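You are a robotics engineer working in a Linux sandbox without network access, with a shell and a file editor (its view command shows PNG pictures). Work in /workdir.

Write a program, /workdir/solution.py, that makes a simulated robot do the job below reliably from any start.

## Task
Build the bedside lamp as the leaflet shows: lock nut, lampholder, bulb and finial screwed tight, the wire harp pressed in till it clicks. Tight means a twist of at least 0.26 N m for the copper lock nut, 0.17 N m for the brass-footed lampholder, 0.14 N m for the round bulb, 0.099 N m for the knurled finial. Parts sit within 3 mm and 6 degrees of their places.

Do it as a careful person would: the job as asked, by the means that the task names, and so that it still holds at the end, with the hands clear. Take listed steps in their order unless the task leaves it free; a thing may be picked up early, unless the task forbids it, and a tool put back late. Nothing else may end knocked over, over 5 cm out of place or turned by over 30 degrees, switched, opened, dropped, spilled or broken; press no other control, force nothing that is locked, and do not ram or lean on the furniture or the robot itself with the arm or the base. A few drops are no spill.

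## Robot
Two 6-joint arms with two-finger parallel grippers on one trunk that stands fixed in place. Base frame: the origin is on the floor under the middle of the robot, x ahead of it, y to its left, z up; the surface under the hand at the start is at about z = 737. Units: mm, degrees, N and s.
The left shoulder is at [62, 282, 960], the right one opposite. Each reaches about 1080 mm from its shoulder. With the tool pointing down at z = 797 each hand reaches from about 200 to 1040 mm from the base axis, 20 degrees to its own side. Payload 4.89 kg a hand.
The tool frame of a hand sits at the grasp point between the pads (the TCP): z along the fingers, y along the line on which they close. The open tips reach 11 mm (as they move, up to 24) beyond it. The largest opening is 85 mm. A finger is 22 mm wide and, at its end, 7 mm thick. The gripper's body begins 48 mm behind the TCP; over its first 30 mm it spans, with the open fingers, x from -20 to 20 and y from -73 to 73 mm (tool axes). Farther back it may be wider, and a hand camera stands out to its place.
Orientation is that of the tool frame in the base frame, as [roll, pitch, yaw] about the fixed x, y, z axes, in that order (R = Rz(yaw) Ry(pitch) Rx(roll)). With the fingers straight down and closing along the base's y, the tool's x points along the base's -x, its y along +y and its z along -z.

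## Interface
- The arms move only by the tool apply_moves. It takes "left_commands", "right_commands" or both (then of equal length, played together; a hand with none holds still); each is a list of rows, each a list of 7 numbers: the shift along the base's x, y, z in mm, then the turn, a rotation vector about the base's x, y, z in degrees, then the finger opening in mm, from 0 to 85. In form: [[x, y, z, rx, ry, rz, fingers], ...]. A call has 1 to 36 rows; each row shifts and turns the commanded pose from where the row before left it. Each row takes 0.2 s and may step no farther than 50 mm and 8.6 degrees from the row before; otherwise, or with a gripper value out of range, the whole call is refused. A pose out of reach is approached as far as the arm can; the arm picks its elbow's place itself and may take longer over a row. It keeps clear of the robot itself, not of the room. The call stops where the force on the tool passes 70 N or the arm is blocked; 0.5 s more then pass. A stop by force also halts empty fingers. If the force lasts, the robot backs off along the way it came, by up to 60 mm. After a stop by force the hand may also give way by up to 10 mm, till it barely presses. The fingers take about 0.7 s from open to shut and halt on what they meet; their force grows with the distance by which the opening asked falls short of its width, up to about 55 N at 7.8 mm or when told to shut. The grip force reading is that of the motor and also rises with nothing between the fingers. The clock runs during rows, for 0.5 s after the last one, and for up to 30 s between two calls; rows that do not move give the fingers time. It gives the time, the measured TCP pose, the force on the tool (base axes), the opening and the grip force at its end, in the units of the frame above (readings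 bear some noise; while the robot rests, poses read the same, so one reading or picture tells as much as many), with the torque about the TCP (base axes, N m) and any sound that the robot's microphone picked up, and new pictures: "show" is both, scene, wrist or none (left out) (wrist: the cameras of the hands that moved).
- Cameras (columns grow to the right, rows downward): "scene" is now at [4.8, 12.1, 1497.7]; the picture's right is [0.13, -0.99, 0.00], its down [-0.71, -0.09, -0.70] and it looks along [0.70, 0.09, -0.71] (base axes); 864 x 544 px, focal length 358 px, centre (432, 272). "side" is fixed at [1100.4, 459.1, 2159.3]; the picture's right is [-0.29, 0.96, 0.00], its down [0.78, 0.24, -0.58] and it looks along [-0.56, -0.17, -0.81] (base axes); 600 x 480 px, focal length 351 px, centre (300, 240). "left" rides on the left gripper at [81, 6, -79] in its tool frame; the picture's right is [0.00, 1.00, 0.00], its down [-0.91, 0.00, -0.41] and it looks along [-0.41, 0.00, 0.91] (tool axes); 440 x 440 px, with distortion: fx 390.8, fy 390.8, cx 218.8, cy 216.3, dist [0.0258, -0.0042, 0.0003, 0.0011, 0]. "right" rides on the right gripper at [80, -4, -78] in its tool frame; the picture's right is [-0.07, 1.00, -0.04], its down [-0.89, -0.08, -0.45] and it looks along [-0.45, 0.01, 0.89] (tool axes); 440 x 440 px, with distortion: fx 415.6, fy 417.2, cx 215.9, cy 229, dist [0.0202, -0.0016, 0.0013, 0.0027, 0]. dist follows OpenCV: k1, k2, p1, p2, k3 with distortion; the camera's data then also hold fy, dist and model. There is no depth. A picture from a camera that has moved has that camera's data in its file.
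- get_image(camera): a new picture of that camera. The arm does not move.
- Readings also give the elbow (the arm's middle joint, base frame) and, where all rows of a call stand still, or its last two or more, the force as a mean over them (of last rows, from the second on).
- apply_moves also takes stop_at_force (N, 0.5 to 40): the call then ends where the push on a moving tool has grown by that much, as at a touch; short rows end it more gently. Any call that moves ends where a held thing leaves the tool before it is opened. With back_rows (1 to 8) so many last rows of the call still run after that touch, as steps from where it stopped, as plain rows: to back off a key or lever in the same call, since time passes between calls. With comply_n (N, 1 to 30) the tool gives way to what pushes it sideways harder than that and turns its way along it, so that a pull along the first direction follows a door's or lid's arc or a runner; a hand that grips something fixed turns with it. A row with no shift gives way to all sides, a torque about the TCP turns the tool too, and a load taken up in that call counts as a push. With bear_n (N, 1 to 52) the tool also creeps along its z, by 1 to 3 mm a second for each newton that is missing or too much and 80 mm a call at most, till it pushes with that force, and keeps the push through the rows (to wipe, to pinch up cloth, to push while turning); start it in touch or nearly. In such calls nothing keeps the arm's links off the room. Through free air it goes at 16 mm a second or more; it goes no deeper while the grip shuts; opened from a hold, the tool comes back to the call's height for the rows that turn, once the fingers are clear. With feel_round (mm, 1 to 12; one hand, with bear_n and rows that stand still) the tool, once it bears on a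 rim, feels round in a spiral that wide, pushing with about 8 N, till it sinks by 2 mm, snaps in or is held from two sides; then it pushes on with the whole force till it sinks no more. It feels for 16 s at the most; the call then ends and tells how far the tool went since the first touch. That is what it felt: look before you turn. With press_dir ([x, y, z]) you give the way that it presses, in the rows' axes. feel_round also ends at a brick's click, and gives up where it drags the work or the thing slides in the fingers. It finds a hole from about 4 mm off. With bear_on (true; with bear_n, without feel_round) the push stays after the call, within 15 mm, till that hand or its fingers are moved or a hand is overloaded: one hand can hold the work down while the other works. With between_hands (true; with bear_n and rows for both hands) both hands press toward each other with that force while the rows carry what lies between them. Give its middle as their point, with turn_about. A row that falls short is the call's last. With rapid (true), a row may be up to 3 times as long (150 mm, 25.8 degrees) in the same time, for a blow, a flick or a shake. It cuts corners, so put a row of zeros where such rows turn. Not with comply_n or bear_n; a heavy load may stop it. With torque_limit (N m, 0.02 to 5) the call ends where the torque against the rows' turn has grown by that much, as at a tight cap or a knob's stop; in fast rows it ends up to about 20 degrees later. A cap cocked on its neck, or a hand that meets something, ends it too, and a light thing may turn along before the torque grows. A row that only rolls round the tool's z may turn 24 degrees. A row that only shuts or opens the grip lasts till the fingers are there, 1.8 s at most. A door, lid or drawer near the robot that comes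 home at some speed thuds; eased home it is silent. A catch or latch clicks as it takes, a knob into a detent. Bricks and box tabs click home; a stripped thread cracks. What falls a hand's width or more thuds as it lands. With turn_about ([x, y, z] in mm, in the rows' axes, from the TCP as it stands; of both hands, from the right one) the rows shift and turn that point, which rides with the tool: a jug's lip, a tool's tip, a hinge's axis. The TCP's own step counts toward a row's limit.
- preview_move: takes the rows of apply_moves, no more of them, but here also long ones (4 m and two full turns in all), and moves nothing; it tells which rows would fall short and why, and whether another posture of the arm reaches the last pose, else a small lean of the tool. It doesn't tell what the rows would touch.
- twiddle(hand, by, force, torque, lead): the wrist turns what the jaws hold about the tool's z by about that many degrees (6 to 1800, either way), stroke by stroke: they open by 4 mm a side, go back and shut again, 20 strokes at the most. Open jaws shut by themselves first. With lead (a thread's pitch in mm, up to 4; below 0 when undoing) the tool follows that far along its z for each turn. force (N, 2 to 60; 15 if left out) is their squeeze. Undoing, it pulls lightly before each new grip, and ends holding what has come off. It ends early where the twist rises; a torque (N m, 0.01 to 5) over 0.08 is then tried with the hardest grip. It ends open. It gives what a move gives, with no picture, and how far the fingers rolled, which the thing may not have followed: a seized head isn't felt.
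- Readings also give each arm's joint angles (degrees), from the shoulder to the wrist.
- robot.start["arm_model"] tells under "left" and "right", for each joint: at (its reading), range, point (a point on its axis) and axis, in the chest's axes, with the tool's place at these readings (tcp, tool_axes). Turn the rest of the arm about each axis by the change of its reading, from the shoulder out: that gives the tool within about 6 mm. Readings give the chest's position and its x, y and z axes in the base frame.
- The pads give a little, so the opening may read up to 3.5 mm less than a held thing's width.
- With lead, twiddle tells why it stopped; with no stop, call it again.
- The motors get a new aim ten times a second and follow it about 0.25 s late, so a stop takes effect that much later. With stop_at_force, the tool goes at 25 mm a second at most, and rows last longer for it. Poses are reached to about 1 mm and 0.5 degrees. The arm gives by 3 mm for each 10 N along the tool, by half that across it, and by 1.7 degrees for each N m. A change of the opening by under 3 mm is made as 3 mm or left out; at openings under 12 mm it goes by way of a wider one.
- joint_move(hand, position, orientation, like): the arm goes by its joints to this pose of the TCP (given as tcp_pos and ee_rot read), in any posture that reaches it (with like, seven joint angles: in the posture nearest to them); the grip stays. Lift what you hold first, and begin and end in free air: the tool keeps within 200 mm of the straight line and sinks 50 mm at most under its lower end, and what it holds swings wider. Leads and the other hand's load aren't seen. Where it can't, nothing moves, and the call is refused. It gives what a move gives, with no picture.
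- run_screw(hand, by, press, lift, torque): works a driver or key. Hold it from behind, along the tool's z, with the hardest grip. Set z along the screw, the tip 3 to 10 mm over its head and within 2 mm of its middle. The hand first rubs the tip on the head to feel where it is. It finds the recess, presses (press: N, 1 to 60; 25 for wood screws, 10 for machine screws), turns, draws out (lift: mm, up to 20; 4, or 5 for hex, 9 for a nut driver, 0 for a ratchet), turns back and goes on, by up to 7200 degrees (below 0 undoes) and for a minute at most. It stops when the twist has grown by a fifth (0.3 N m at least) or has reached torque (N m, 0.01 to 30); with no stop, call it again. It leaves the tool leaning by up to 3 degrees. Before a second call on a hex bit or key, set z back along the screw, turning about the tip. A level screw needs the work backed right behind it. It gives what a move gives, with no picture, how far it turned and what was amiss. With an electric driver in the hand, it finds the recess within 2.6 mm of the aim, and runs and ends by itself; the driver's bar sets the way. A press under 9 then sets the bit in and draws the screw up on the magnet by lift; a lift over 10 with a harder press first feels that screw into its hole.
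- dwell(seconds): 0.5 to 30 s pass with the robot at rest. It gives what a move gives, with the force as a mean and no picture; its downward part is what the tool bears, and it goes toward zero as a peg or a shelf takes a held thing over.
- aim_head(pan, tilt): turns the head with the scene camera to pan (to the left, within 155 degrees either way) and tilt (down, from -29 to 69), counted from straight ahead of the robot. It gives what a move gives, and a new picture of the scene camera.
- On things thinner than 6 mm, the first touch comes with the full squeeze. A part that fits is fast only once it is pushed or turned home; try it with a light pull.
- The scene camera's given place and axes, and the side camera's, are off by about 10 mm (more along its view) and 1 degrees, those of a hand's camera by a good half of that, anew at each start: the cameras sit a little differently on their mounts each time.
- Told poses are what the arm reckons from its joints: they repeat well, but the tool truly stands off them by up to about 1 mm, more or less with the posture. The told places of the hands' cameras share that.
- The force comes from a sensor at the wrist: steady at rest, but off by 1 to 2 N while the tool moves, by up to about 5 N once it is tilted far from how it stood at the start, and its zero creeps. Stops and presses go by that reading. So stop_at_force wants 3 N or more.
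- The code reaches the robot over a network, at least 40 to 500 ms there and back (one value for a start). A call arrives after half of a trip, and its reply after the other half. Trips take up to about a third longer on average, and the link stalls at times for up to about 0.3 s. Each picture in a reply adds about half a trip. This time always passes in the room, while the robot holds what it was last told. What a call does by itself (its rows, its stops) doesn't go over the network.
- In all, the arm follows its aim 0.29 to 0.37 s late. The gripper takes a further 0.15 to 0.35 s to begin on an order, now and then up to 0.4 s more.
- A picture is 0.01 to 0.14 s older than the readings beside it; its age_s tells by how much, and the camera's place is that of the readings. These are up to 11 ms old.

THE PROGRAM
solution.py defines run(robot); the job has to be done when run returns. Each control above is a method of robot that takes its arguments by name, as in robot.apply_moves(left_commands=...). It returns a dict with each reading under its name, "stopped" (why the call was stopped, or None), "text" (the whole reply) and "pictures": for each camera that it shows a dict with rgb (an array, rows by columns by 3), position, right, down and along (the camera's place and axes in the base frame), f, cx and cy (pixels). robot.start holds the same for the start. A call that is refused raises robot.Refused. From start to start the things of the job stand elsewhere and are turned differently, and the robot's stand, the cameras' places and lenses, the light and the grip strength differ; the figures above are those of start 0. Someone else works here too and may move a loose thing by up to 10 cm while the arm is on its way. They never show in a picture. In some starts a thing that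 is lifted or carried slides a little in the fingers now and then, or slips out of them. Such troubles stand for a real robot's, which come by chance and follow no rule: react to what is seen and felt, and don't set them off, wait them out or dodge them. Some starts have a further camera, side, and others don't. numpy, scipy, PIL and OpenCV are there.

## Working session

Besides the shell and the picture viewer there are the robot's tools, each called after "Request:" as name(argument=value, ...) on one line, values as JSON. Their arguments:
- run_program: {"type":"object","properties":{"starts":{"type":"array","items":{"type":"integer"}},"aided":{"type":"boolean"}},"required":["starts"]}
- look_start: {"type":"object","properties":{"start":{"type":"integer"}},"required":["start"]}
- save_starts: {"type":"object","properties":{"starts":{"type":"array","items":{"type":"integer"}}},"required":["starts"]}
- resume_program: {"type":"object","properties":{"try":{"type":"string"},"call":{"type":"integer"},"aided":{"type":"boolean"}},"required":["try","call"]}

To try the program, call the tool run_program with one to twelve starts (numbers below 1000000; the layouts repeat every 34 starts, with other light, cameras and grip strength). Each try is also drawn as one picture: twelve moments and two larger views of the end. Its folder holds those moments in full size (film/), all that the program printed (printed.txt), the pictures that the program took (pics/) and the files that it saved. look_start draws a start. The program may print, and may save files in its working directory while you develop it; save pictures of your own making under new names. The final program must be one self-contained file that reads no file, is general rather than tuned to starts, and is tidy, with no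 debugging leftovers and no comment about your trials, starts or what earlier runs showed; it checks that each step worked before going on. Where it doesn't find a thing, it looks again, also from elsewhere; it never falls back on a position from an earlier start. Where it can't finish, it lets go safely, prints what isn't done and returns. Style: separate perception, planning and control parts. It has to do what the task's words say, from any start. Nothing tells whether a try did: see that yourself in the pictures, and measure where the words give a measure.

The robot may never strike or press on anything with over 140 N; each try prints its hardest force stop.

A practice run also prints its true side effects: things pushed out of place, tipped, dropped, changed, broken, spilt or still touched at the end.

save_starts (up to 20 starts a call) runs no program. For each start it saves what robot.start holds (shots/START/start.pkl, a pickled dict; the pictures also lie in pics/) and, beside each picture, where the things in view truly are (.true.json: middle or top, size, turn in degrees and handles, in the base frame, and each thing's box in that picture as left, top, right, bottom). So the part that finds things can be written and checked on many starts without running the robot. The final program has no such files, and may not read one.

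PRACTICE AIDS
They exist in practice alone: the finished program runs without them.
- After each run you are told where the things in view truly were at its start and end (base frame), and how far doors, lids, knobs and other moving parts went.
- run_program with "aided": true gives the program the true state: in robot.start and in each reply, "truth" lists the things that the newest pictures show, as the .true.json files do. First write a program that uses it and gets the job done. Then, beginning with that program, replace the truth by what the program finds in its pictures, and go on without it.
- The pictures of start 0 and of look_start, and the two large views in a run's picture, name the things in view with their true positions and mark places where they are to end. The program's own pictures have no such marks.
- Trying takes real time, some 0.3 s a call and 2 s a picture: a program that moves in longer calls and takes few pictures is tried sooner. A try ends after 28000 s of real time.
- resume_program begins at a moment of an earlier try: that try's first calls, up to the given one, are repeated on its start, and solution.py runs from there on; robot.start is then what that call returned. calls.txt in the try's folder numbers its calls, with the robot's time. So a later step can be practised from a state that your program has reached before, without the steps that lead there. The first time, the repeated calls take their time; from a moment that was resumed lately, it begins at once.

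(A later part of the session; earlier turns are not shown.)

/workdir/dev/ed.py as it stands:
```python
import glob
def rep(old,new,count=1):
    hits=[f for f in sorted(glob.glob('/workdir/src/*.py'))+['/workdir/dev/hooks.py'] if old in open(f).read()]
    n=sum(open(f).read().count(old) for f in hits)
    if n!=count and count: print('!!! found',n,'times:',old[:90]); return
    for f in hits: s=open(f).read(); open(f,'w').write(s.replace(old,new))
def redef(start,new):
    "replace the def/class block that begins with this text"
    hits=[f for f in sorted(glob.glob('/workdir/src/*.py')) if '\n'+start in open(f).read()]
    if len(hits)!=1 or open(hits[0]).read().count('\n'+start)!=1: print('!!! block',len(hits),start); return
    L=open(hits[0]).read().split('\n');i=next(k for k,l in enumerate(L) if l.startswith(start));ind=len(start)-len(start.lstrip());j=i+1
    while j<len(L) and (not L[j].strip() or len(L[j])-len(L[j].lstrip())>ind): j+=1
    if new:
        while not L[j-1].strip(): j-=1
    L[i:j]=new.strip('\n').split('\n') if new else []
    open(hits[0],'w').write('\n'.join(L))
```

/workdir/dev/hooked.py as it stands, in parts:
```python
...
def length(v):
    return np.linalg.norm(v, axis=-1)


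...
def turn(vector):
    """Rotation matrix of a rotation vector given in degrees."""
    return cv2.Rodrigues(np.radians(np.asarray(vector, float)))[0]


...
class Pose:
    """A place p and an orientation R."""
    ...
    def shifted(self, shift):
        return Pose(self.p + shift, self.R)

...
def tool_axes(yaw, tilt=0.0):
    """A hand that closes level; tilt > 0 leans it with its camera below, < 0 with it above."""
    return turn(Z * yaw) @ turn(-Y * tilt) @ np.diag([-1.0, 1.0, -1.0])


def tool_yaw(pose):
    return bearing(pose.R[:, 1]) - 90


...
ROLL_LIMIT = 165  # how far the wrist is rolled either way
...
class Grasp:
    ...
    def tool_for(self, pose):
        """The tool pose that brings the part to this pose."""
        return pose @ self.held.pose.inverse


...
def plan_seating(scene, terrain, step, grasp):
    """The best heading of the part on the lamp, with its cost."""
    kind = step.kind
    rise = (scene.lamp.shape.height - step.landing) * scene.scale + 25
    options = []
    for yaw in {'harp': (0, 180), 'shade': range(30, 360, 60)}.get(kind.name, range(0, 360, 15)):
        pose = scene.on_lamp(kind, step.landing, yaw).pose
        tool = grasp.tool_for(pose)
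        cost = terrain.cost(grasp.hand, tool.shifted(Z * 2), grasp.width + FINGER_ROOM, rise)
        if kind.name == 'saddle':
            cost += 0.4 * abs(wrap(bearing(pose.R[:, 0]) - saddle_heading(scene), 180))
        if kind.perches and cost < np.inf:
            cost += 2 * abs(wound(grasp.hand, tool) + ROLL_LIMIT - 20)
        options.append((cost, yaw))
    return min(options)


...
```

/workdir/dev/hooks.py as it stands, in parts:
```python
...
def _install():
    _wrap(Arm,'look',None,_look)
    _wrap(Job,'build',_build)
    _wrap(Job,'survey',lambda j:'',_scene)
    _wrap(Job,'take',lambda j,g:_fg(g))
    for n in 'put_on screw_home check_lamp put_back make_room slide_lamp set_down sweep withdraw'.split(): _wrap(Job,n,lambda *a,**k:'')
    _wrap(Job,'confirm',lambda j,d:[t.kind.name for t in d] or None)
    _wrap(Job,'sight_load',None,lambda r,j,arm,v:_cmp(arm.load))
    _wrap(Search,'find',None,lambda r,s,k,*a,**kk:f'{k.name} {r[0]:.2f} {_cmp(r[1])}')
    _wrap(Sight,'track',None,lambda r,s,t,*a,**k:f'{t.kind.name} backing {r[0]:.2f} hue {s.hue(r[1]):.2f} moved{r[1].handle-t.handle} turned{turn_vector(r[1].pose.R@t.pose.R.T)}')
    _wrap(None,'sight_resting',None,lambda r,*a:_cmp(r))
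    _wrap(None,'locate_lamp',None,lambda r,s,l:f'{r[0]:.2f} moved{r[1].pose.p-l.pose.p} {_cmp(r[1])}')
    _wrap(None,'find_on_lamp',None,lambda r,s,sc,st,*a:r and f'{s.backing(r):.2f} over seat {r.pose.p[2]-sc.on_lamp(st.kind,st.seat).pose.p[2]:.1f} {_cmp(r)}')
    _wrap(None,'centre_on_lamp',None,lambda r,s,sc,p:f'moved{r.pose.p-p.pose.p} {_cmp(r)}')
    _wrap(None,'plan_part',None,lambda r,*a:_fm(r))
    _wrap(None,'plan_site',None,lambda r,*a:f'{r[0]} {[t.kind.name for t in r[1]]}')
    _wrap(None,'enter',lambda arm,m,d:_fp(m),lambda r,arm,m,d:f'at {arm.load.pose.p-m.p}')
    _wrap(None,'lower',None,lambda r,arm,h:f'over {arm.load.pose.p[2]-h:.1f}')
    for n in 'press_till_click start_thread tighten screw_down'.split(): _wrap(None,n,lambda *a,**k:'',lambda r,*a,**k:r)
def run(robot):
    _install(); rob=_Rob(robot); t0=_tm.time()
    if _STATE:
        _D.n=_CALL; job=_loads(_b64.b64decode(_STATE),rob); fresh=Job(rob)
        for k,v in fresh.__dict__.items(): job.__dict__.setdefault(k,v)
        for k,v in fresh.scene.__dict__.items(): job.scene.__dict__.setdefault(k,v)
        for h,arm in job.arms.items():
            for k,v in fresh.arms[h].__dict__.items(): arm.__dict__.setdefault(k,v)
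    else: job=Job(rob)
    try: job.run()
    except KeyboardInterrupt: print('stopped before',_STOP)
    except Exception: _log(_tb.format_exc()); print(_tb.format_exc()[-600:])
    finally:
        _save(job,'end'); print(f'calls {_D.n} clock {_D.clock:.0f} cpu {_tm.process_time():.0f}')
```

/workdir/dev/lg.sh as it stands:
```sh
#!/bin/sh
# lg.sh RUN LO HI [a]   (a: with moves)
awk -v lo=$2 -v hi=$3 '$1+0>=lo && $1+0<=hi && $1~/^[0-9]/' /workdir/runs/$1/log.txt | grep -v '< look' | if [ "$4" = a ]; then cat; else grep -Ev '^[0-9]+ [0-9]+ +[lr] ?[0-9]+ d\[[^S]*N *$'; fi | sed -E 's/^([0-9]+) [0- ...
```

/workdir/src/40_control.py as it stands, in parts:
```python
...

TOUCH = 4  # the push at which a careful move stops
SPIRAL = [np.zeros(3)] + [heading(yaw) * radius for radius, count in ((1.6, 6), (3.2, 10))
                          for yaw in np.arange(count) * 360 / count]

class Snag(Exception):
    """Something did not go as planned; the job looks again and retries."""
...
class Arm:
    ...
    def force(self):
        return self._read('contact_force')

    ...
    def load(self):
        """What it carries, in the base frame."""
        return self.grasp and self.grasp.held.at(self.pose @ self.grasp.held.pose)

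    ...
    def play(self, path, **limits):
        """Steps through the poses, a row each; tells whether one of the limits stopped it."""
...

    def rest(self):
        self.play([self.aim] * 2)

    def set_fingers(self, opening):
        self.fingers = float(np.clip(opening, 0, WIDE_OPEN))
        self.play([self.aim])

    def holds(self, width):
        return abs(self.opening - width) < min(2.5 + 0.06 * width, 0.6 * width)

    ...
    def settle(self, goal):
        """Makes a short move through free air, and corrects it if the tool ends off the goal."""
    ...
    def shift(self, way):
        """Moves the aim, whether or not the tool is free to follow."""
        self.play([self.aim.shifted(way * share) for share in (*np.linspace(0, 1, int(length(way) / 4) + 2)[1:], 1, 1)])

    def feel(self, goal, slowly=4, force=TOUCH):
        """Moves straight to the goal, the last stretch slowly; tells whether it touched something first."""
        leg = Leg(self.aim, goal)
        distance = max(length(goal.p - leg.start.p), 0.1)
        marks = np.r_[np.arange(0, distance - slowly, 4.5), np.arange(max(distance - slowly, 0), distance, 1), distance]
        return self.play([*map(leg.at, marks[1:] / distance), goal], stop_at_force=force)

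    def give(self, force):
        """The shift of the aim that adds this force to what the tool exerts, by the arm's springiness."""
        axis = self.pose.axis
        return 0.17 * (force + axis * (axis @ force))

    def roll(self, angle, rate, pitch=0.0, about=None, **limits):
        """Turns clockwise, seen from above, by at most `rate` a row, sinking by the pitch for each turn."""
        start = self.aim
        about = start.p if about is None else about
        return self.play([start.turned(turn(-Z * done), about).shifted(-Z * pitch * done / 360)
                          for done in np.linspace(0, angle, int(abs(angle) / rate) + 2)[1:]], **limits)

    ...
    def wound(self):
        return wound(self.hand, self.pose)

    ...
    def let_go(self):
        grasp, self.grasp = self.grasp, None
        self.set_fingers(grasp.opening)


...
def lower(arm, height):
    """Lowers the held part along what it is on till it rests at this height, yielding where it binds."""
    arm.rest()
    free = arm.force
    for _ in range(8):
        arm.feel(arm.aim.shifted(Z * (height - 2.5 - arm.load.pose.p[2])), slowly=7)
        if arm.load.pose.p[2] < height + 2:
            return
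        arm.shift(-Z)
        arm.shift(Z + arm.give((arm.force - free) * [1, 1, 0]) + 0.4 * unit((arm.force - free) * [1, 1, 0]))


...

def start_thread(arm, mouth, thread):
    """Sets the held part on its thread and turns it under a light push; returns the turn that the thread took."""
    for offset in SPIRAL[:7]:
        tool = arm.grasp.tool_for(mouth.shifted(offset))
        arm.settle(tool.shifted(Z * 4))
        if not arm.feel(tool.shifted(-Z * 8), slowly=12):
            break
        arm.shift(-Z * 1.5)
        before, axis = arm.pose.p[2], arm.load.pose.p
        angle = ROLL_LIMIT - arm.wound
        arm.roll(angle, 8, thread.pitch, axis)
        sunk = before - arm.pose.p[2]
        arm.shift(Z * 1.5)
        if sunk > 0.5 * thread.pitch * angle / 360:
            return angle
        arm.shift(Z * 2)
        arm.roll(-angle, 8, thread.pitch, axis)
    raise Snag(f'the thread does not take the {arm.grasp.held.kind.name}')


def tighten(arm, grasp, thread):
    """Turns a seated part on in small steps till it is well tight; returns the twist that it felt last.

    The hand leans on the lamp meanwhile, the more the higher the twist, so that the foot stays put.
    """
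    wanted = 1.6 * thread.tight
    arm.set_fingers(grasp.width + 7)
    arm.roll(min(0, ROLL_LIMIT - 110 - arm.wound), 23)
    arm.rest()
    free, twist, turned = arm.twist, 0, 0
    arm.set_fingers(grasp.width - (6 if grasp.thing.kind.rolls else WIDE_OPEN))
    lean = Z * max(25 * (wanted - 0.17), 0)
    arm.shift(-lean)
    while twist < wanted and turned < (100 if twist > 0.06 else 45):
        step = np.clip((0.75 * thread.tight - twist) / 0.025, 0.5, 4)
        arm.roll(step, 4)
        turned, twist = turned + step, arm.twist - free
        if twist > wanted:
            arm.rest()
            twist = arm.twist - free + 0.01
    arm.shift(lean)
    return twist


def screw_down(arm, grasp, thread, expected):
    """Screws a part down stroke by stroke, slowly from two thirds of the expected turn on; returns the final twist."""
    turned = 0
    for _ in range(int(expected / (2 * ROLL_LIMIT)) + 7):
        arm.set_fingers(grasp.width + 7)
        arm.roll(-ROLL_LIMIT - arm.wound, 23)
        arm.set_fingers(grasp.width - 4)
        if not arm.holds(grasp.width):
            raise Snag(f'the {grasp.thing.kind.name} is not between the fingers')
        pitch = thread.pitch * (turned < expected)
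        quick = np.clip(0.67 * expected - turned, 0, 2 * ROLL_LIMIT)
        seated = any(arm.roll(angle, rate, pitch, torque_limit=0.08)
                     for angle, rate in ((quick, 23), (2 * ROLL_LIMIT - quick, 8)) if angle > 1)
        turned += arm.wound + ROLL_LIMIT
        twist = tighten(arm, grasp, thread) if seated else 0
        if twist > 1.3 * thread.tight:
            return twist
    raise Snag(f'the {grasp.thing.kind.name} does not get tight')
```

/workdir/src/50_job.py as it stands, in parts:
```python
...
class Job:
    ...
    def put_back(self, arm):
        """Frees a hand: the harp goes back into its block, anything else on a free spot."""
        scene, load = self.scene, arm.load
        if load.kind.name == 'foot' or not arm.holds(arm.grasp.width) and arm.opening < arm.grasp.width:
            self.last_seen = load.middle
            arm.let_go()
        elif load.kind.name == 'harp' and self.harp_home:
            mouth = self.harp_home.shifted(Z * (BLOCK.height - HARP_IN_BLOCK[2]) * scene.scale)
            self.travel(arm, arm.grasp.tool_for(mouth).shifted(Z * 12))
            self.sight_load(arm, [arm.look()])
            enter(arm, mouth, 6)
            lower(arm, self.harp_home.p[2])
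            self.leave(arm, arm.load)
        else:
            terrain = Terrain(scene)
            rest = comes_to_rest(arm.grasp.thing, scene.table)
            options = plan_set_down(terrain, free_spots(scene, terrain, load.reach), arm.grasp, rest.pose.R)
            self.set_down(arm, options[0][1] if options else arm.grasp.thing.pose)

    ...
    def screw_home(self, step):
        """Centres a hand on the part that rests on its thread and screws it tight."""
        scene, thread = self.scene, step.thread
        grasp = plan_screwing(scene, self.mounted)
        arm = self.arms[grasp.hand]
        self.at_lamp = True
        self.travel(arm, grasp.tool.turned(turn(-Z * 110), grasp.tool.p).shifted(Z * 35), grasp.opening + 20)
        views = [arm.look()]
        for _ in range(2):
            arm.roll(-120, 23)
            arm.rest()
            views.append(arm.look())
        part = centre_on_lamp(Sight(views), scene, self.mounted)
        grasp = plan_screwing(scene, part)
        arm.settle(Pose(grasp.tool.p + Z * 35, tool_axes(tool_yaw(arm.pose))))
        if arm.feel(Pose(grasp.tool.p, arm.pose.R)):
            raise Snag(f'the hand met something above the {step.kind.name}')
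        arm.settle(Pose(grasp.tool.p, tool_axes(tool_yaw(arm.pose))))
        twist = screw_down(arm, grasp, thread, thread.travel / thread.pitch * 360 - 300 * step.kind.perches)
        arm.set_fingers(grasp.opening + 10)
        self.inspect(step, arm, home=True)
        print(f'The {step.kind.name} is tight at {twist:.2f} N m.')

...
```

```bash
cd /workdir && dev/lg.sh 021_start43 360 478 a | grep " r " | awk '{match($0,/d\[[^]]*\]/); d=substr($0,RSTART,RLENGTH); n=split(d,a," "); gsub(/\]/,"",a[n]); s+=a[n]; match($0,/Tz[-0-9.]*/); printf "%.0f:%s ", -s, substr($0,RSTART+2,RLENGTH-2)}'; echo; dev/lg.sh 021_start43 476 481 a | cut -c1-150; grep -n "Tz0.[3-9]" runs/0{0,1}*/log.txt 2>/dev/null | head -3; ls runs | head -30 | tr '\n' ' '
```

```text
4:0.12 8:0.12 12:0.13 15:0.14 18:0.13 21:0.15 24:0.18 25:0.19 26:0.19 27:0.19 28:0.18 30:0.20 30:0.21 31:0.20 32:0.20 32:0.19 33:0.21 34:0.19 35:0.21 35:0.20 36:0.20 36:0.17 38:0.17 40:0.11 44:0.01 48:0.11 52:0.23 52:0.23 53:0.23 53:0.23 54:0.21 54:0.24 55:0.23 55:0.23 56:0.23 56:0.25 57:0.18 58:0.23 59:0.22 59:0.23 60:0.22 60:0.17 62:0.26 63:0.25 63:0.24 64:0.25 64:0.28 65:0.26 65:0.19 66:0.28 67:0.25 67:0.24 68:0.27 68:0.27 69:0.28 69:0.28 70:0.24 70:0.28 71:0.30 71:0.30 72:0.31 72:0.20 73:0.29 73:0.29 74:0.28 74:0.30 75:0.30 75:0.30 76:0.29 76:0.20 77:0.31 77:0.28 78:0.32 78:0.26 79:0.27 79:0.31 80:0.32 80:0.32 81:0.33 81:0.31 82:0.35 82:0.34 83:0.22 83:0.32 84:0.32 84:0.33 85:0.33 85:0.34 86:0.31 86:0.31 87:0.34 87:0.33 88:0.34 88:0.36 89:0.35 89:0.35 90:0.36 90:0.34 91:0.35 91:0.40 92:0.36 92:0.35 93:0.38 93:0.35 94:0.39 94:0.35 95:0.36 95:0.37 96:0.40 96:0.38 97:0.38 97:0.38 98:0.42 98:0.39 99:0.40 99:0.40 100:0.40 100:0.39 100:0.00 
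476 r 1 d[0 0 0 0 0 -0.5] g0.0 -> [751.5 -141.1 916.6] F[-1.2 -0.2 7.6] Tz0.40 w21.2 66.4N 
477 r 1 d[0 0 0 0 0 -0.5] g0.0 -> [751.4 -141.1 916.5] F[-0.9 0.5 7.6] Tz0.39 w21.2 66.5N 
478 r 4 d[0 0 6.1 0 0 0] g0.0 -> [751.4 -141.4 916.6] F[2.5 0.6 -0.1] Tz0.00 w21.2 67.2N 
478 < tighten 0.37
478 < screw_down 0.37
479 r 1 d[0 0 0 0 0 0] g42.2 -> [751.7 -141.1 920.3] F[1.2 0.6 2.2] Tz-0.01 w42.0 0.1N 
480 r 7 d[0 0 45 0 0 0] g42.2 -> [750.7 -141.1 963.3] F[0.8 0.2 -0.9] Tz0.01 w42.0 0.1N 
481 < find_on_lamp 0.61 over seat -1.4 nut mid[750.4 -141 897.9] tilt0.1 dir-0 ERR[-0.6 -0 -1.1] Ttilt0 Tyaw76.0
481 > build =========== lampholder
481 < plan_part left lampholder tool [674 3.7 766.2] ax[-6.9 18.4 -53.8] yaw-69.5 lean70 cost17 held[-26 0 25.4] goal [661.7 160.5 737.5] ax[0 0 57.3]
481 > take left lampholder tool [674 3.7 766.2] ax[-6.9 18.4 -53.8] yaw-69.5 lean70 cost17 held[-26 0 25.4]
002_start1 004_start0 005_start0 006_start0 007_start0 008_start0 009_start0 010_start0 011_start0 012_start0 013_start0 014_start0 015_start1 015_start2 015_start3 015_start4 016_start10 016_start11 016_start12 016_start13 016_start14 016_start15 016_start16 016_start5 016_start6 016_start7 016_start8 016_start9 017_start40 017_start41 
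```

```bash
cd /workdir && cat > /tmp/e.py <<'EOF'
from ed import *
redef('def start_thread(','''
def start_thread(arm, mouth, thread):
    """Sets the held part on its thread and turns it under a light push, till a light pull shows that it holds."""
    for offset in SPIRAL[:7]:
        tool = arm.grasp.tool_for(mouth.shifted(offset))
        arm.settle(tool.shifted(Z * 4))
        free = arm.rest()
        if not arm.feel(tool.shifted(-Z * 8), slowly=12):
            break
        arm.shift(Z * (arm.give(arm.force - free)[2] - 1))
        arm.roll(START_TURN, 8, thread.pitch)
        arm.ease(free)
        arm.shift(Z * 2.2)
        if (free - arm.force)[2] > 2.2:
            return arm.ease(free)
        arm.shift(Z * 2)
        arm.roll(-START_TURN, 8)
    raise Snag(f'the thread does not take the {arm.grasp.held.kind.name}')


def centre_by_touch(arm, grasp):
    """Closes on a part of the lamp from two sides in turn, and each time yields till the lamp stands free."""
    for angle in (90, 0):
        arm.set_fingers(grasp.width + 7)
        arm.roll(angle - ROLL_LIMIT - arm.wound, 23)
        free = arm.rest()
        arm.set_fingers(grasp.width - 4)
        arm.rest()
        arm.ease(free)
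''')
redef('    def rest(','''
    def rest(self):
        """Stands still for a moment; returns the mean force."""
        self.play([self.aim] * 3)
        return self.force
''')
rep('''    def roll(self, angle, rate, pitch=0.0, about=None, **limits):
        """Turns clockwise, seen from above, by at most `rate` a row, sinking by the pitch for each turn."""
        start = self.aim
        about = start.p if about is None else about
        return self.play([start.turned(turn(-Z * done), about).shifted(-Z * pitch * done / 360)
''','''    def ease(self, free):
        """Yields to what the hand holds till the force is back at its free value."""
        for _ in range(6):
            if length(self.force - free) < 1.2:
                break
            self.shift(1.3 * self.give(self.force - free))

    def roll(self, angle, rate, pitch=0.0, **limits):
        """Turns clockwise, seen from above, by at most `rate` a row, sinking by the pitch for each turn."""
        start = self.aim
        return self.play([start.turned(turn(-Z * done), start.p).shifted(-Z * pitch * done / 360)
''')
rep('''TOUCH = 4  # the push at which a careful move stops
''','''TOUCH = 4  # the push at which a careful move stops
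START_TURN = 100  # by how much a part is turned on to its thread before it is let go
''')
rep('''    arm.rest()
    free = arm.force
''','''    free = arm.rest()
''')
rep('''    arm.rest()
    free, clicked = arm.force, False
''','''    free, clicked = arm.rest(), False
''')
rep('''        step = np.clip((0.75 * thread.tight - twist) / 0.025, 0.5, 4)''','''        step = np.clip((0.75 * thread.tight - twist) / 0.025, 5.5 * thread.tight, 3.9)''')
rep('''    turned = 0
    for _ in range(int(expected''','''    centre_by_touch(arm, grasp)
    turned = 0
    for _ in range(int(expected''')
rep('''        if kind.perches and cost < np.inf:
            cost += 2 * abs(wound(grasp.hand, tool) + ROLL_LIMIT - 20)
''','''        if kind.perches and cost < np.inf:
            cost += 5 * max(wound(grasp.hand, tool) - 40, 0)
''')
rep('''        arm.settle(Pose(grasp.tool.p + Z * 35, tool_axes(tool_yaw(arm.pose))))
''','''        arm.set_fingers(grasp.opening)
        arm.settle(Pose(grasp.tool.p + Z * 35, tool_axes(tool_yaw(arm.pose))))
''')
rep('''thread.travel / thread.pitch * 360 - 300 * step.kind.perches)
        arm.set_fingers(grasp.opening + 10)
''','''thread.travel / thread.pitch * 360 - START_TURN * step.kind.perches)
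        arm.set_fingers(grasp.opening)
''')
rep('''        for h,arm in job.arms.items():
            for k,v in fresh.arms[h]''','''        job.survey=lambda:None
        for h,arm in job.arms.items():
            for k,v in fresh.arms[h]''')
rep('''        if load.kind.name == 'foot' or not arm.holds(arm.grasp.width) and arm.opening < arm.grasp.width:
            self.last_seen = load.middle
            arm.let_go()
''','''        lost = not arm.holds(arm.grasp.width) and arm.opening < arm.grasp.width
        if load.kind.name == 'foot' or lost or (self.at_lamp and arm.feel(arm.aim.shifted(Z * 12), slowly=12)):
            self.last_seen = load.middle
            arm.let_go()
''')
rep('''"""Frees a hand: the harp goes back into its block, anything else on a free spot."""''','''"""Frees a hand: what the lamp holds fast stays there, the harp goes into its block, the rest on a free spot."""''')
rep("for n in 'press_till_click start_thread","for n in 'centre_by_touch press_till_click start_thread")
EOF
dev/py /tmp/e.py; ls runs/021_start43/*.pk; python3 dev/build.py dev state=runs/021_start43/state0481_lampholder.pk | grep -v "unused local"; sed -n 479,482p runs/021_start43/calls.txt; head -3 runs/021_start43/calls.txt
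```

```text
runs/021_start43/looks.pk
runs/021_start43/state0288_nut.pk
runs/021_start43/state0481_lampholder.pk
runs/021_start43/state0802_end.pk
resume at call 481
479 1033.3 s apply_moves
480 1035.7 s apply_moves
481 1036.0 s get_image
482 1042.4 s apply_moves
1 2.7 s apply_moves
2 5.9 s apply_moves
3 6.2 s get_image
```

```bash
cd /workdir && sed -i 's/job.survey=lambda:None/Job.survey=lambda j:None/' dev/hooks.py && python3 dev/build.py dev state=runs/020_start43/state0241_nut.pk | grep -v "unused local"
```

```text
resume at call 241
```

Request:
resume_program(try="020_start43", call=241, aided=true)

```text
start 43: the program ran to its end; ended at 2379 s after 993 calls; force stops 0; side effects: none; picture: runs/022_start43/film.png
truly, at the start (base frame, mm): round lamp foot middle [896.0, 48.0, 824.0], turned -115.0 degrees; brass foot cup middle [732.0, 261.0, 742.0], turned -166.0 degrees; maple barrel middle [753.0, -124.0, 749.0], turned 116.0 degrees; brass ring middle [721.0, 128.0, 740.0], turned 46.0 degrees; glazed ball middle [873.0, 313.0, 757.0], turned -144.0 degrees; brass ring middle [624.0, -236.0, 740.0], turned 45.0 degrees; walnut cone middle [632.0, -125.0, 748.0], turned -58.0 degrees; black neck sleeve middle [745.0, -268.0, 743.0], turned 17.0 degrees; harp saddle middle [955.0, -163.0, 744.0], turned 98.0 degrees; linen shade middle [890.0, 205.0, 781.0], turned -166.0 degrees; copper lock nut middle [715.0, -43.0, 741.0], turned -146.0 degrees; brass-footed lampholder middle [669.0, 18.0, 751.0], turned -70.0 degrees; round bulb middle [754.0, -305.0, 752.0], turned -9.0 degrees; wire harp middle [891.0, -140.0, 802.0], turned -92.0 degrees; knurled finial middle [650.0, -50.0, 744.0], turned 156.0 degrees; lantern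 pane middle [654.0, 480.0, 796.0], turned -92.0 degrees
truly, at the end (base frame, mm): round lamp foot middle [751.0, -141.0, 824.0], turned 154.0 degrees; brass foot cup middle [750.0, -141.0, 762.0], turned 88.0 degrees; maple barrel middle [751.0, -141.0, 780.0], turned 55.0 degrees; glazed ball middle [750.0, -142.0, 821.0], turned -148.0 degrees; walnut cone middle [751.0, -141.0, 861.0], turned -155.0 degrees; linen shade middle [751.0, -141.0, 967.0], turned -162.0 degrees; round bulb middle [751.0, -141.0, 959.0], turned -9.0 degrees; wire harp middle [751.0, -141.0, 951.0], turned -91.0 degrees; knurled finial middle [751.0, -141.0, 1019.0], turned -176.0 degrees; lantern pane middle [654.0, 480.0, 796.0], turned -92.0 degrees; copper roof middle [551.0, 522.0, 768.0], turned -115.0 degrees; lantern pane middle [700.0, 479.0, 796.0], turned -92.0 degrees; lantern pane middle [734.0, 478.0, 796.0], turned -92.0 degrees; roof ball middle [626.0, 595.0, 751.0], turned 60.0 degrees; lantern pane middle [779.0, 476.0, 796.0], turned -92.0 degrees; top frame middle [549.0, 703.0, 743.0], turned -89.0 degrees
The nut is tight at 0.42 N m.
The lampholder is tight at 0.46 N m.
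Snag: no hand can get at the bulb.
The bulb is tight at 0.37 N m.
Snag: the lamp is not where it was.
The finial is tight at 0.17 N m.
The lamp is built.
calls 1234 clock 2379 cpu 40
```

View /workdir/runs/022_start43/film.png

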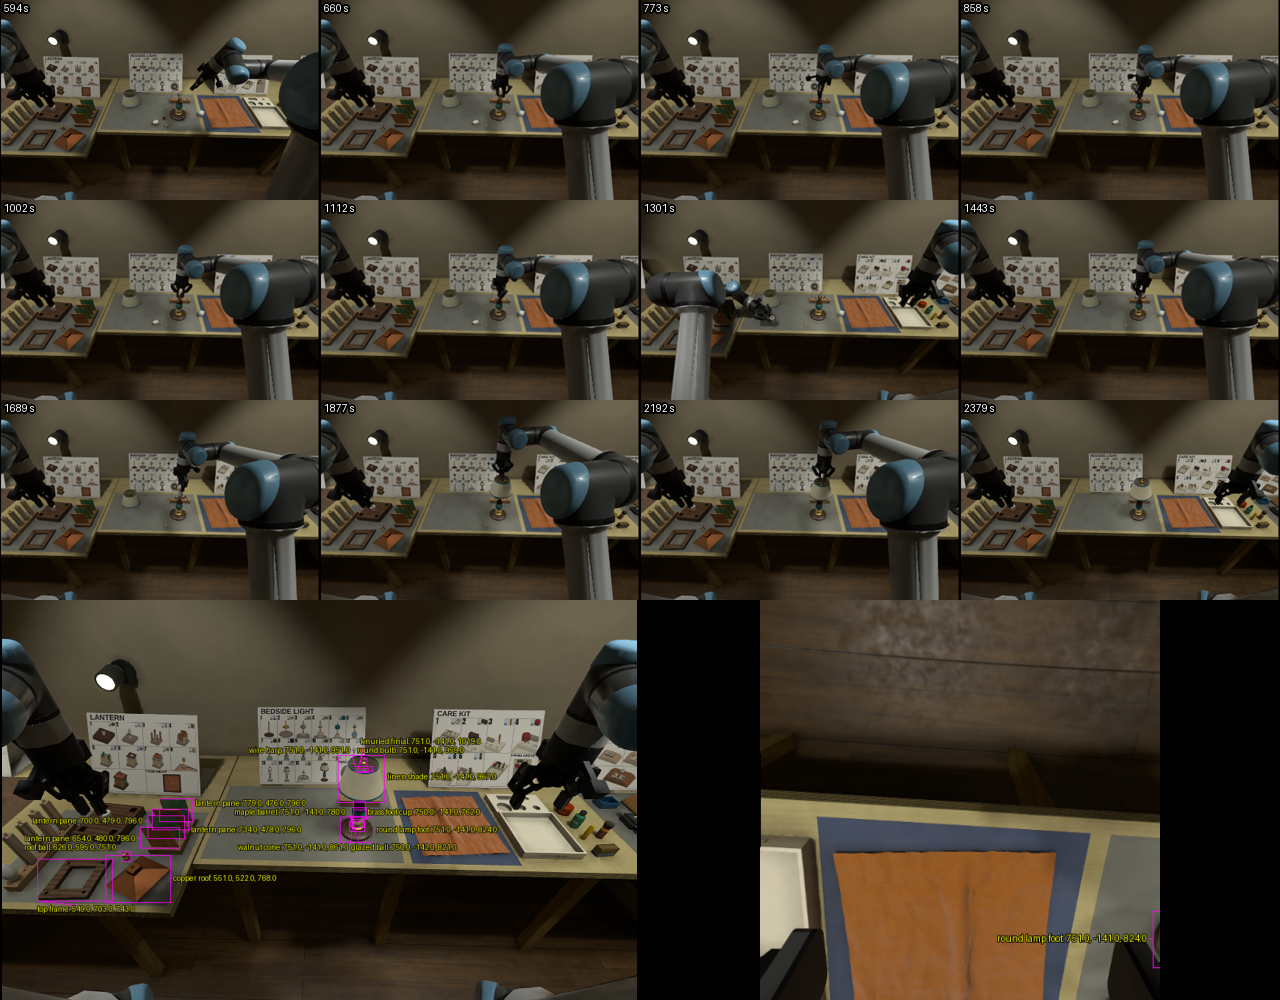

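```bash
cd /workdir; W=175 dev/lg.sh 022_start43 241 1300 | grep -v "< track foot\|> take\|> put_on\|> screw_down\|> tighten\|centre_by_touch\|< screw_down\|> screw_home" | sed -E 's/ Tyaw[-0-9.]*//; s/STOP:row ([0-9]*) \((left|right) /@\1 /; s/ grew by.*//'
```

```text
241 > build =========== nut
241 < plan_part right nut tool [715.6 -43.8 762] ax[0 0 -57.3] yaw165.0 lean0 cost30 held[0 0 25.9] goal None
244 < track nut backing 0.76 hue 0.33 moved[-0.4 0.1 0.1] turned[0 0 0]
244 < sight_resting nut mid[715.2 -43.8 740.7] tilt0.0 dir0 ERR[0.2 -0.8 -0.3] Ttilt0
252 < track nut backing 0.57 hue 0.23 moved[-0.2 -1.4 1] turned[0 -0.4 0]
252 < sight_load nut mid[741.7 -102.5 939.6] tilt0.3 dir28 ERR[0.7 -0.5 -0.4] Ttilt0
252 < locate_lamp 0.64 moved[-0.2 0 0.3] foot mid[750.8 -142.2 823.2] tilt0.0 dir13 ERR[-0.2 -1.2 -0.8] Ttilt0
253 > enter [750.8 -142.2 910.6] ax[0 0 57.3] yaw27.6
255 < enter at [0.4 0.6 -4.9]
257 r 9 d[0 0 -8.1 0 0 0] g0.0 stop4 -> [750.8 -140.6 926.3] F[0.4 0.6 0.3] Tz0.03 w22.0 66.9N @7 touch
257 < lower over -0.4
260 < find_on_lamp 0.67 over seat 6.8 nut mid[750.6 -141.9 904.9] tilt0.1 dir13 ERR[-0.4 -0.9 -0.1] Ttilt0
269 < locate_lamp 0.54 moved[0.2 0.8 -0.4] foot mid[751 -141.4 822.8] tilt0.0 dir13 ERR[-0 -0.4 -1.2] Ttilt0
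269 < centre_on_lamp moved[0.3 0.4 -0.4] nut mid[750.9 -141.5 904.5] tilt0.0 dir0 ERR[-0.1 -0.5 -0.5] Ttilt0
318 r36 d[0 0 -0.8 0 0 -282.9] g17.2 torq0.08 -> [750.7 -140.7 918.5] F[0.6 0.9 -0.3] Tz-0.06 w21.2 30.0N @36 torque
373 < tighten 0.01
377 r36 d[0 0 -0.8 0 0 -282.9] g17.2 torq0.08 -> [750.5 -140.4 918.2] F[0.6 1 0.1] Tz-0.13 w22.0 38.8N @2 torque
474 < tighten 0.26
478 r36 d[0 0 -0.8 0 0 -282.9] g17.2 torq0.08 -> [750.5 -140.6 918.1] F[0.2 0.8 -0.3] Tz-0.16 w22.0 38.5N @2 torque
593 < tighten 0.3
597 r36 d[0 0 -0.8 0 0 -282.9] g17.2 torq0.08 -> [749.7 -140.6 918] F[1.7 0.6 -0.6] Tz-0.22 w22.0 41.0N @2 torque
654 < tighten 0.05
658 r36 d[0 0 -0.8 0 0 -282.9] g17.2 torq0.08 -> [750.3 -140.6 918.1] F[0.5 0.3 -0.8] Tz0.02 w21.6 35.4N @2 torque
670 < tighten 0.42
673 < find_on_lamp 0.68 over seat -0.5 nut mid[751.3 -140.1 897.2] tilt0.0 dir13 ERR[0.3 -0.1 -0.8] Ttilt0
673 > build =========== lampholder
673 < plan_part left lampholder tool [672.7 6.4 766.2] ax[-3.5 9.3 -56.4] yaw-69.6 lean80 cost13 held[-27.3 -0 21.1] goal [662.7 163.1 738.4] ax[-4 -6.9 56.7] yaw-30.0
677 < track lampholder backing 0.70 hue 0.68 moved[0.7 1.7 -0.1] turned[0.3 0.1 -0.3]
677 < sight_resting lampholder mid[669.5 18.6 750.1] tilt90.6 dir-70 ERR[0.5 0.6 -0.9] Ttilt90
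681 > set_down 
683 < track lampholder backing 0.82 hue 0.82 moved[-1 -1 0.9] turned[-0 0.8 -0.2]
683 < sight_load lampholder mid[662 160 787.5] tilt7.3 dir-30 ERR[1 -1 -0.5] Ttilt8
685 l15 d[0 0 -29 0 0 0] g0.0 stop4 -> [667.8 173.6 770.6] F[-1.6 -0.4 2.8] Tz0.22 w28.4 67.1N @14 touch
688 < track lampholder backing 0.79 hue 0.89 moved[-0.9 -1.9 0] turned[0 0 0]
688 < sight_resting lampholder mid[661.8 161.1 755.8] tilt0.0 dir-30 ERR[0.8 -0.9 -0.2] Ttilt0
688 < plan_part right lampholder tool [661.8 161.1 772] ax[0 0 -57.3] yaw-150.5 lean0 cost0 held[-0 0 35.5] goal None
692 < track lampholder backing 0.77 hue 0.17 moved[-0.6 -0.6 -0.1] turned[0 0 0]
692 < sight_resting lampholder mid[661.2 160.4 755.8] tilt0.0 dir-30 ERR[0.2 -1.6 -0.2] Ttilt0
700 < track lampholder backing 0.50 hue 0.31 moved[-0.1 -1.4 0.8] turned[-0 0.9 -0]
700 < sight_load lampholder mid[741.3 -101.5 954.1] tilt1.3 dir-46 ERR[0.3 -1.5 0.1] Ttilt0
700 < locate_lamp 0.67 moved[0.2 -0.3 0.5] foot mid[751.2 -141.7 823.3] tilt0.0 dir96 ERR[0.2 -1.7 -0.7] Ttilt0
701 > start_thread 
704 r13 d[0 0 -12 0 0 0] g0.0 stop4 -> [750.3 -140.3 944.9] F[2.4 2.5 -0.1] Tz0.02 w28.4 67.1N @8 touch
716 < start_thread None
720 < find_on_lamp 0.77 over seat 1.6 lampholder mid[751.8 -141.9 925.5] tilt0.1 dir96 ERR[0.8 -0.9 -2.5] Ttilt0
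729 < locate_lamp 0.55 moved[0 0.5 -0] foot mid[751.2 -141.2 840.4] tilt0.0 dir95 ERR[0.2 -0.2 16.4] Ttilt0
729 < centre_on_lamp moved[-0.9 1.2 1.1] lampholder mid[750.8 -140.7 926.6] tilt0.0 dir0 ERR[-0.2 0.3 -1.4] Ttilt0
765 r36 d[0 0 -0.8 0 0 -282.9] g24.6 torq0.08 -> [750.9 -140.5 940.1] F[0.8 0.8 -0.7] Tz-0.13 w28.4 25.0N @7 torque
784 < tighten 0.46
787 < find_on_lamp 0.69 over seat -0.5 lampholder mid[752.4 -140.5 923.4] tilt0.2 dir95 ERR[1.4 0.5 -0.6] Ttilt0
787 > build =========== bulb
787 < plan_part None
787 < plan_part None
787 > make_room 
787 !!SNAG in make_room no hand can get at the bulb
787 > build =========== bulb
787 < plan_part right bulb tool [739.7 -291.5 765] ax[28.8 -28.5 -40.5] yaw135.3 lean25 cost3 held[-18.5 0 52.3] goal None
791 < track bulb backing 0.80 hue 0.49 moved[-1.1 -0.4 0.4] turned[0.3 -0.1 0.9]
791 < sight_resting bulb mid[752.8 -305.7 752.5] tilt69.9 dir136 ERR[-1.2 0.3 0.5] Ttilt70
799 < track bulb backing 0.74 hue 0.84 moved[-0.4 -1.4 0.5] turned[-1 -1.2 0.8]
799 < sight_load bulb mid[761.1 -119.2 1000.2] tilt1.4 dir-115 ERR[0.1 -0.2 0.2] Ttilt2
799 < locate_lamp 0.69 moved[-0.4 -0.5 -0.1] foot mid[750.8 -141.7 839.5] tilt0.0 dir94 ERR[-0.2 -0.7 15.5] Ttilt0
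800 > enter [750.8 -141.7 943.3] ax[0 0 57.3] yaw-115.9
802 < enter at [1 1.1 -4.7]
804 r 9 d[0 0 -7.6 0 0 0] g36.3 stop4 -> [756.2 -142.7 991] F[-0.7 0.1 0.3] Tz0.03 w39.6 17.9N @6 touch
807 r 6 d[0 0 -4.6 0 0 0] g36.3 stop4 -> [756.1 -142.9 990.9] F[0.6 1.7 0.1] Tz0.01 w39.6 18.1N @4 touch
810 r 6 d[0 0 -4.5 0 0 0] g36.3 stop4 -> [756.2 -142.8 991] F[0.4 2.2 0.7] Tz0.04 w39.6 18.4N @4 touch
813 r 6 d[0 0 -4.8 0 0 0] g36.3 stop4 -> [756 -143 991.1] F[1.8 1.9 0.4] Tz0.03 w39.6 18.1N @4 touch
816 r 6 d[0 0 -4.6 0 0 0] g36.3 stop4 -> [756.1 -143 991] F[1.1 2.3 0.5] Tz0.04 w39.6 18.4N @4 touch
819 r 6 d[0 0 -4.6 0 0 0] g36.3 stop4 -> [756.1 -143 991] F[1 1.7 0.2] Tz0.02 w39.6 18.1N @4 touch
822 r 6 d[0 0 -4.7 0 0 0] g36.3 stop4 -> [756 -143.1 991] F[1.4 2.5 0.4] Tz0.04 w39.6 18.2N @4 touch
825 r 6 d[0 0 -4.7 0 0 0] g36.3 stop4 -> [755.9 -143.1 991] F[1.1 2 0.4] Tz0.02 w39.6 18.2N @4 touch
827 < lower over 2.1
831 < find_on_lamp 0.69 over seat 7.3 bulb mid[750.4 -142.3 966.1] tilt0.1 dir94 ERR[-0.6 -1.3 -0.9] Ttilt0
840 < locate_lamp 0.53 moved[0.3 -0.4 -0.2] foot mid[751.1 -142.2 867] tilt0.0 dir95 ERR[0.1 -1.2 43] Ttilt0
840 < centre_on_lamp moved[0.9 0.1 -0] bulb mid[751.3 -142.2 966.1] tilt0.0 dir0 ERR[0.3 -1.2 -0.9] Ttilt0
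875 r36 d[0 0 -2.2 0 0 -282.9] g37.5 torq0.08 -> [750.9 -140.8 981.4] F[0.7 0.6 -0.1] Tz-0.14 w40.8 13.1N @12 torque
891 < tighten 0.37
894 < find_on_lamp 0.72 over seat 0.5 bulb mid[752.3 -141.8 959.1] tilt0.2 dir95 ERR[1.3 -0.8 0.1] Ttilt0
894 > build =========== harp
894 < plan_part right harp tool [892.1 -141.1 864.7] ax[0 0 -57.3] yaw-107.1 lean1 cost2 held[1.2 0 124.1] goal None
897 < track harp backing 0.60 hue 0.69 moved[0.8 0.2 -0.1] turned[-0 0 0.1]
897 < sight_resting harp mid[891.8 -141.1 803.3] tilt1.4 dir-92 ERR[0.8 -1.1 1.3] Ttilt1
906 < track harp backing 0.64 hue 0.54 moved[-0.3 -1.3 0.5] turned[-1.5 0.1 1]
906 < sight_load harp mid[710 -135.1 1078.9] tilt1.5 dir-87 ERR[1 -1.1 0.9] Ttilt1
906 < locate_lamp 0.65 moved[0.7 -0.5 0.1] foot mid[751.7 -142.7 863.5] tilt0.0 dir95 ERR[0.7 -1.7 39.5] Ttilt0
909 < track harp backing 0.49 hue 0.44 moved[-0.2 0.1 0.3] turned[0.2 -0.3 0.3]
909 < sight_load harp mid[751.8 -142.4 971.1] tilt0.2 dir-86 ERR[0.8 -0.4 1.1] Ttilt0
909 < locate_lamp 0.64 moved[-0.1 0.1 0.5] foot mid[751.7 -142.6 863.9] tilt0.0 dir94 ERR[0.7 -1.6 39.9] Ttilt0
909 > enter [751.7 -142.6 900.4] ax[0 0 57.3] yaw-85.7
911 < enter at [0.2 0 -4.7]
911 > press_till_click 
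919 r 3 d[0 -0.1 -1.7 0 0 0] g0.0 -> [750 -142.3 1013.4] F[1.1 1.2 9.7] Tz0.03 w16.4 67.0N heard: snap
920 < press_till_click True
923 < find_on_lamp 0.61 over seat 1.1 harp mid[751.9 -143.2 952.7] tilt0.7 dir94 ERR[0.9 -2.2 1.7] Ttilt0
923 > build =========== shade
923 < plan_part left shade tool [901.3 192.4 833.6] ax[19.9 -20.6 -49.6] yaw134.1 lean30 cost3 held[62.5 0 76.1] goal None
928 < track shade backing 0.64 hue 0.57 moved[-0.8 0.3 0] turned[0 0 0.2]
928 < sight_resting shade mid[889.4 204.3 780.7] tilt0.0 dir74 ERR[-0.6 -0.7 -0.3] Ttilt0
936 < track shade backing 0.49 hue 0.78 moved[-0.2 -0.7 0.5] turned[0.9 0.4 1.1]
936 < sight_load shade mid[723.1 -103.5 1082.9] tilt0.4 dir123 ERR[0.1 -1.5 0.9] Ttilt0
936 < locate_lamp 0.02 moved[0 0 0] foot mid[751.7 -142.6 874.8] tilt0.0 dir94 ERR[0.7 -1.6 50.8] Ttilt0
936 !!SNAG in put_on the lamp is not where it was
936 > put_back 
937 > set_down 
939 < track shade backing 0.49 hue 0.77 moved[-0.9 0.2 0.3] turned[0.7 -0.4 1.2]
939 < sight_load shade mid[660.8 120.4 811.8] tilt0.1 dir93 ERR[-0.2 -0.6 0.8] Ttilt0
941 l15 d[0 0 -29 0 0 0] g0.0 stop4 -> [676.6 115.4 834] F[-0.9 0.1 1.9] Tz0.01 w3.6 62.1N @14 touch
944 < track shade backing 0.64 hue 0.62 moved[0.2 -0.2 0.2] turned[-0 -0 0.8]
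944 < sight_resting shade mid[661.5 120.9 780.9] tilt0.0 dir95 ERR[0.5 -1.1 -0.1] Ttilt0
944 > check_lamp 
952 < locate_lamp 0.59 moved[-0.6 0.1 -0.1] foot mid[751.1 -142.5 874.6] tilt0.0 dir95 ERR[0.1 -1.5 50.6] Ttilt0
952 < find_on_lamp None
952 > build =========== shade
952 < plan_part right shade tool [684.1 110.4 838.4] ax[0 0 -57.3] yaw155.2 lean0 cost5 held[24.9 0 101.7] goal None
955 < track shade backing 0.76 hue 0.59 moved[-1.1 -0 -0.3] turned[-0 -0 0.3]
955 < sight_resting shade mid[660.5 120.9 780.6] tilt0.0 dir95 ERR[-0.5 -1.1 -0.4] Ttilt0
963 < track shade backing 0.64 hue 0.61 moved[-0.7 -1.3 0.7] turned[0 0.4 1.4]
963 < sight_load shade mid[747.2 -102.2 1082.1] tilt0.5 dir123 ERR[-0.8 -1.2 -0.9] Ttilt0
963 < locate_lamp 0.53 moved[-0 -0.2 -0.1] foot mid[751.1 -142.7 874.5] tilt0.0 dir94 ERR[0.1 -1.7 50.5] Ttilt0
966 < track shade backing 0.63 hue 0.67 moved[-0.6 -0.1 -0.1] turned[0 -0.1 0.2]
966 < sight_load shade mid[751.6 -142.5 985.3] tilt0.1 dir124 ERR[-0.4 -1.5 0.3] Ttilt0
966 < locate_lamp 0.54 moved[0.1 -0 -0.1] foot mid[751.2 -142.7 874.4] tilt0.0 dir94 ERR[0.2 -1.7 50.4] Ttilt0
966 > enter [751.2 -142.7 932.3] ax[0 0 57.3] yaw124.3
968 < enter at [-0.5 -0 -5.1]
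970 r 9 d[0 0 -7.3 0 0 0] g0.0 stop4 -> [775 -138.6 1024.5] F[1.3 1.6 1] Tz0.02 w3.6 61.7N @9 touch
970 < lower over 0.2
973 < find_on_lamp 0.69 over seat -0.2 shade mid[750.7 -142.3 966.6] tilt0.2 dir124 ERR[-0.3 -1.3 -0.4] Ttilt0
973 > build =========== finial
973 < plan_part left finial tool [651.9 -46.6 764.4] ax[-8 -17.9 -53.8] yaw65.8 lean80 cost34 held[-8.9 0 23.2] goal [659.8 33 739.1] ax[-12.1 -10.2 55.1] yaw-50.0
977 < track finial backing 0.52 hue 0.79 moved[-0.8 1.1 -0] turned[0 -0 0.2]
977 < sight_resting finial mid[649.5 -49.2 743.6] tilt99.7 dir66 ERR[-0.5 0.8 -0.4] Ttilt100
981 > set_down 
984 < track finial backing 0.41 hue 0.69 moved[0.5 -1 0.3] turned[0 -1.4 0]
984 < sight_load finial mid[656.8 29.2 781.2] tilt17.7 dir-50 ERR[-0.2 -0.8 0.2] Ttilt16
986 l15 d[0 0 -29 0 0 0] g11.4 stop4 -> [672.5 44.9 756.6] F[-0.4 0.6 1.8] Tz0.12 w16.4 39.3N @13 touch
989 < track finial backing 0.46 hue 0.80 moved[3 2.4 -0] turned[0 0 0]
989 < sight_resting finial mid[662.8 35.4 748.9] tilt0.0 dir-50 ERR[0.8 -0.6 -0.1] Ttilt0
989 < plan_part left finial tool [662.8 35.4 761.8] ax[0 0 -57.3] yaw160.0 lean0 cost27 held[0 0 25.4] goal [657.1 30.8 736.8] ax[-0 -0 57.3] yaw-50.0
991 < track finial backing 0.51 hue 0.70 moved[0.1 -0.2 -0] turned[0 0 0]
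991 < sight_resting finial mid[662.9 35.1 748.8] tilt0.0 dir-50 ERR[0.9 -0.9 -0.2] Ttilt0
995 > set_down 
997 < track finial backing 0.42 hue 0.20 moved[0.2 -0.7 -0.5] turned[-0 -1.2 0]
997 < sight_load finial mid[656.3 30 779.5] tilt1.3 dir-50 ERR[0.3 -1 0.5] Ttilt0
999 l15 d[0 0 -29 0 0 0] g11.4 stop4 -> [657.6 31.5 762.1] F[0.7 0.7 1.2] Tz0.00 w16.0 38.7N @14 touch
1002 < track finial backing 0.48 hue 0.71 moved[0 -0.2 -0] turned[0 0 0]
1002 < sight_resting finial mid[657.1 30.5 748.8] tilt0.0 dir-50 ERR[0.1 -1.5 -0.2] Ttilt0
1002 < plan_part right finial tool [657.1 30.5 761.8] ax[0 0 -57.3] yaw-154.9 lean0 cost27 held[0 -0 25.4] goal None
1006 < track finial backing 0.56 hue 0.70 moved[-0.2 -0.2 -0] turned[0 0 0]
1006 < sight_resting finial mid[656.9 30.3 748.8] tilt0.0 dir-50 ERR[-0.1 -1.7 -0.2] Ttilt0
1014 < track finial backing 0.37 hue 0.18 moved[-0.5 -0.8 0.7] turned[-1.2 0.3 0.8]
1014 < sight_load finial mid[748.1 -101.5 1049.7] tilt1.4 dir-71 ERR[0.1 -0.5 -0.3] Ttilt0
1014 < locate_lamp 0.66 moved[-0.4 0.5 -0.2] foot mid[750.8 -142.2 874.2] tilt0.0 dir94 ERR[-0.2 -1.2 50.2] Ttilt0
1015 > start_thread 
1018 r13 d[0 0 -12 0 0 0] g11.4 stop4 -> [751.1 -140.7 1038.6] F[0.7 1.9 0.7] Tz0.01 w16.0 38.5N @6 touch
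1024 < start_thread None
1027 < find_on_lamp 0.36 over seat 5.4 finial mid[750.2 -142.1 1024.2] tilt0.1 dir94 ERR[-0.8 -1.1 -0.8] Ttilt0
1036 < locate_lamp 0.50 moved[0.6 0.6 -0.9] foot mid[751.4 -141.6 885.2] tilt0.0 dir95 ERR[0.4 -0.6 61.2] Ttilt0
1036 < centre_on_lamp moved[1 0.4 0.6] finial mid[751.2 -141.6 1024.7] tilt0.0 dir0 ERR[0.2 -0.6 -0.3] Ttilt0
1085 r36 d[0 0 0 0 0 -282.9] g12.4 torq0.08 -> [750.8 -141.1 1031.3] F[1.1 2.2 0.3] Tz-0.06 w16.4 30.9N @25 torque
1222 < tighten 0.17
1225 < find_on_lamp None
1225 > check_lamp 
1232 < locate_lamp 0.58 moved[0.4 -0.8 1.2] foot mid[751.9 -142.4 874.5] tilt0.0 dir90 ERR[0.9 -1.4 50.5] Ttilt0
1232 < find_on_lamp 0.43 over seat 0.1 finial mid[751.6 -142.3 1019.1] tilt0.0 dir90 ERR[0.6 -1.3 0.1] Ttilt0
1232 > withdraw 
```

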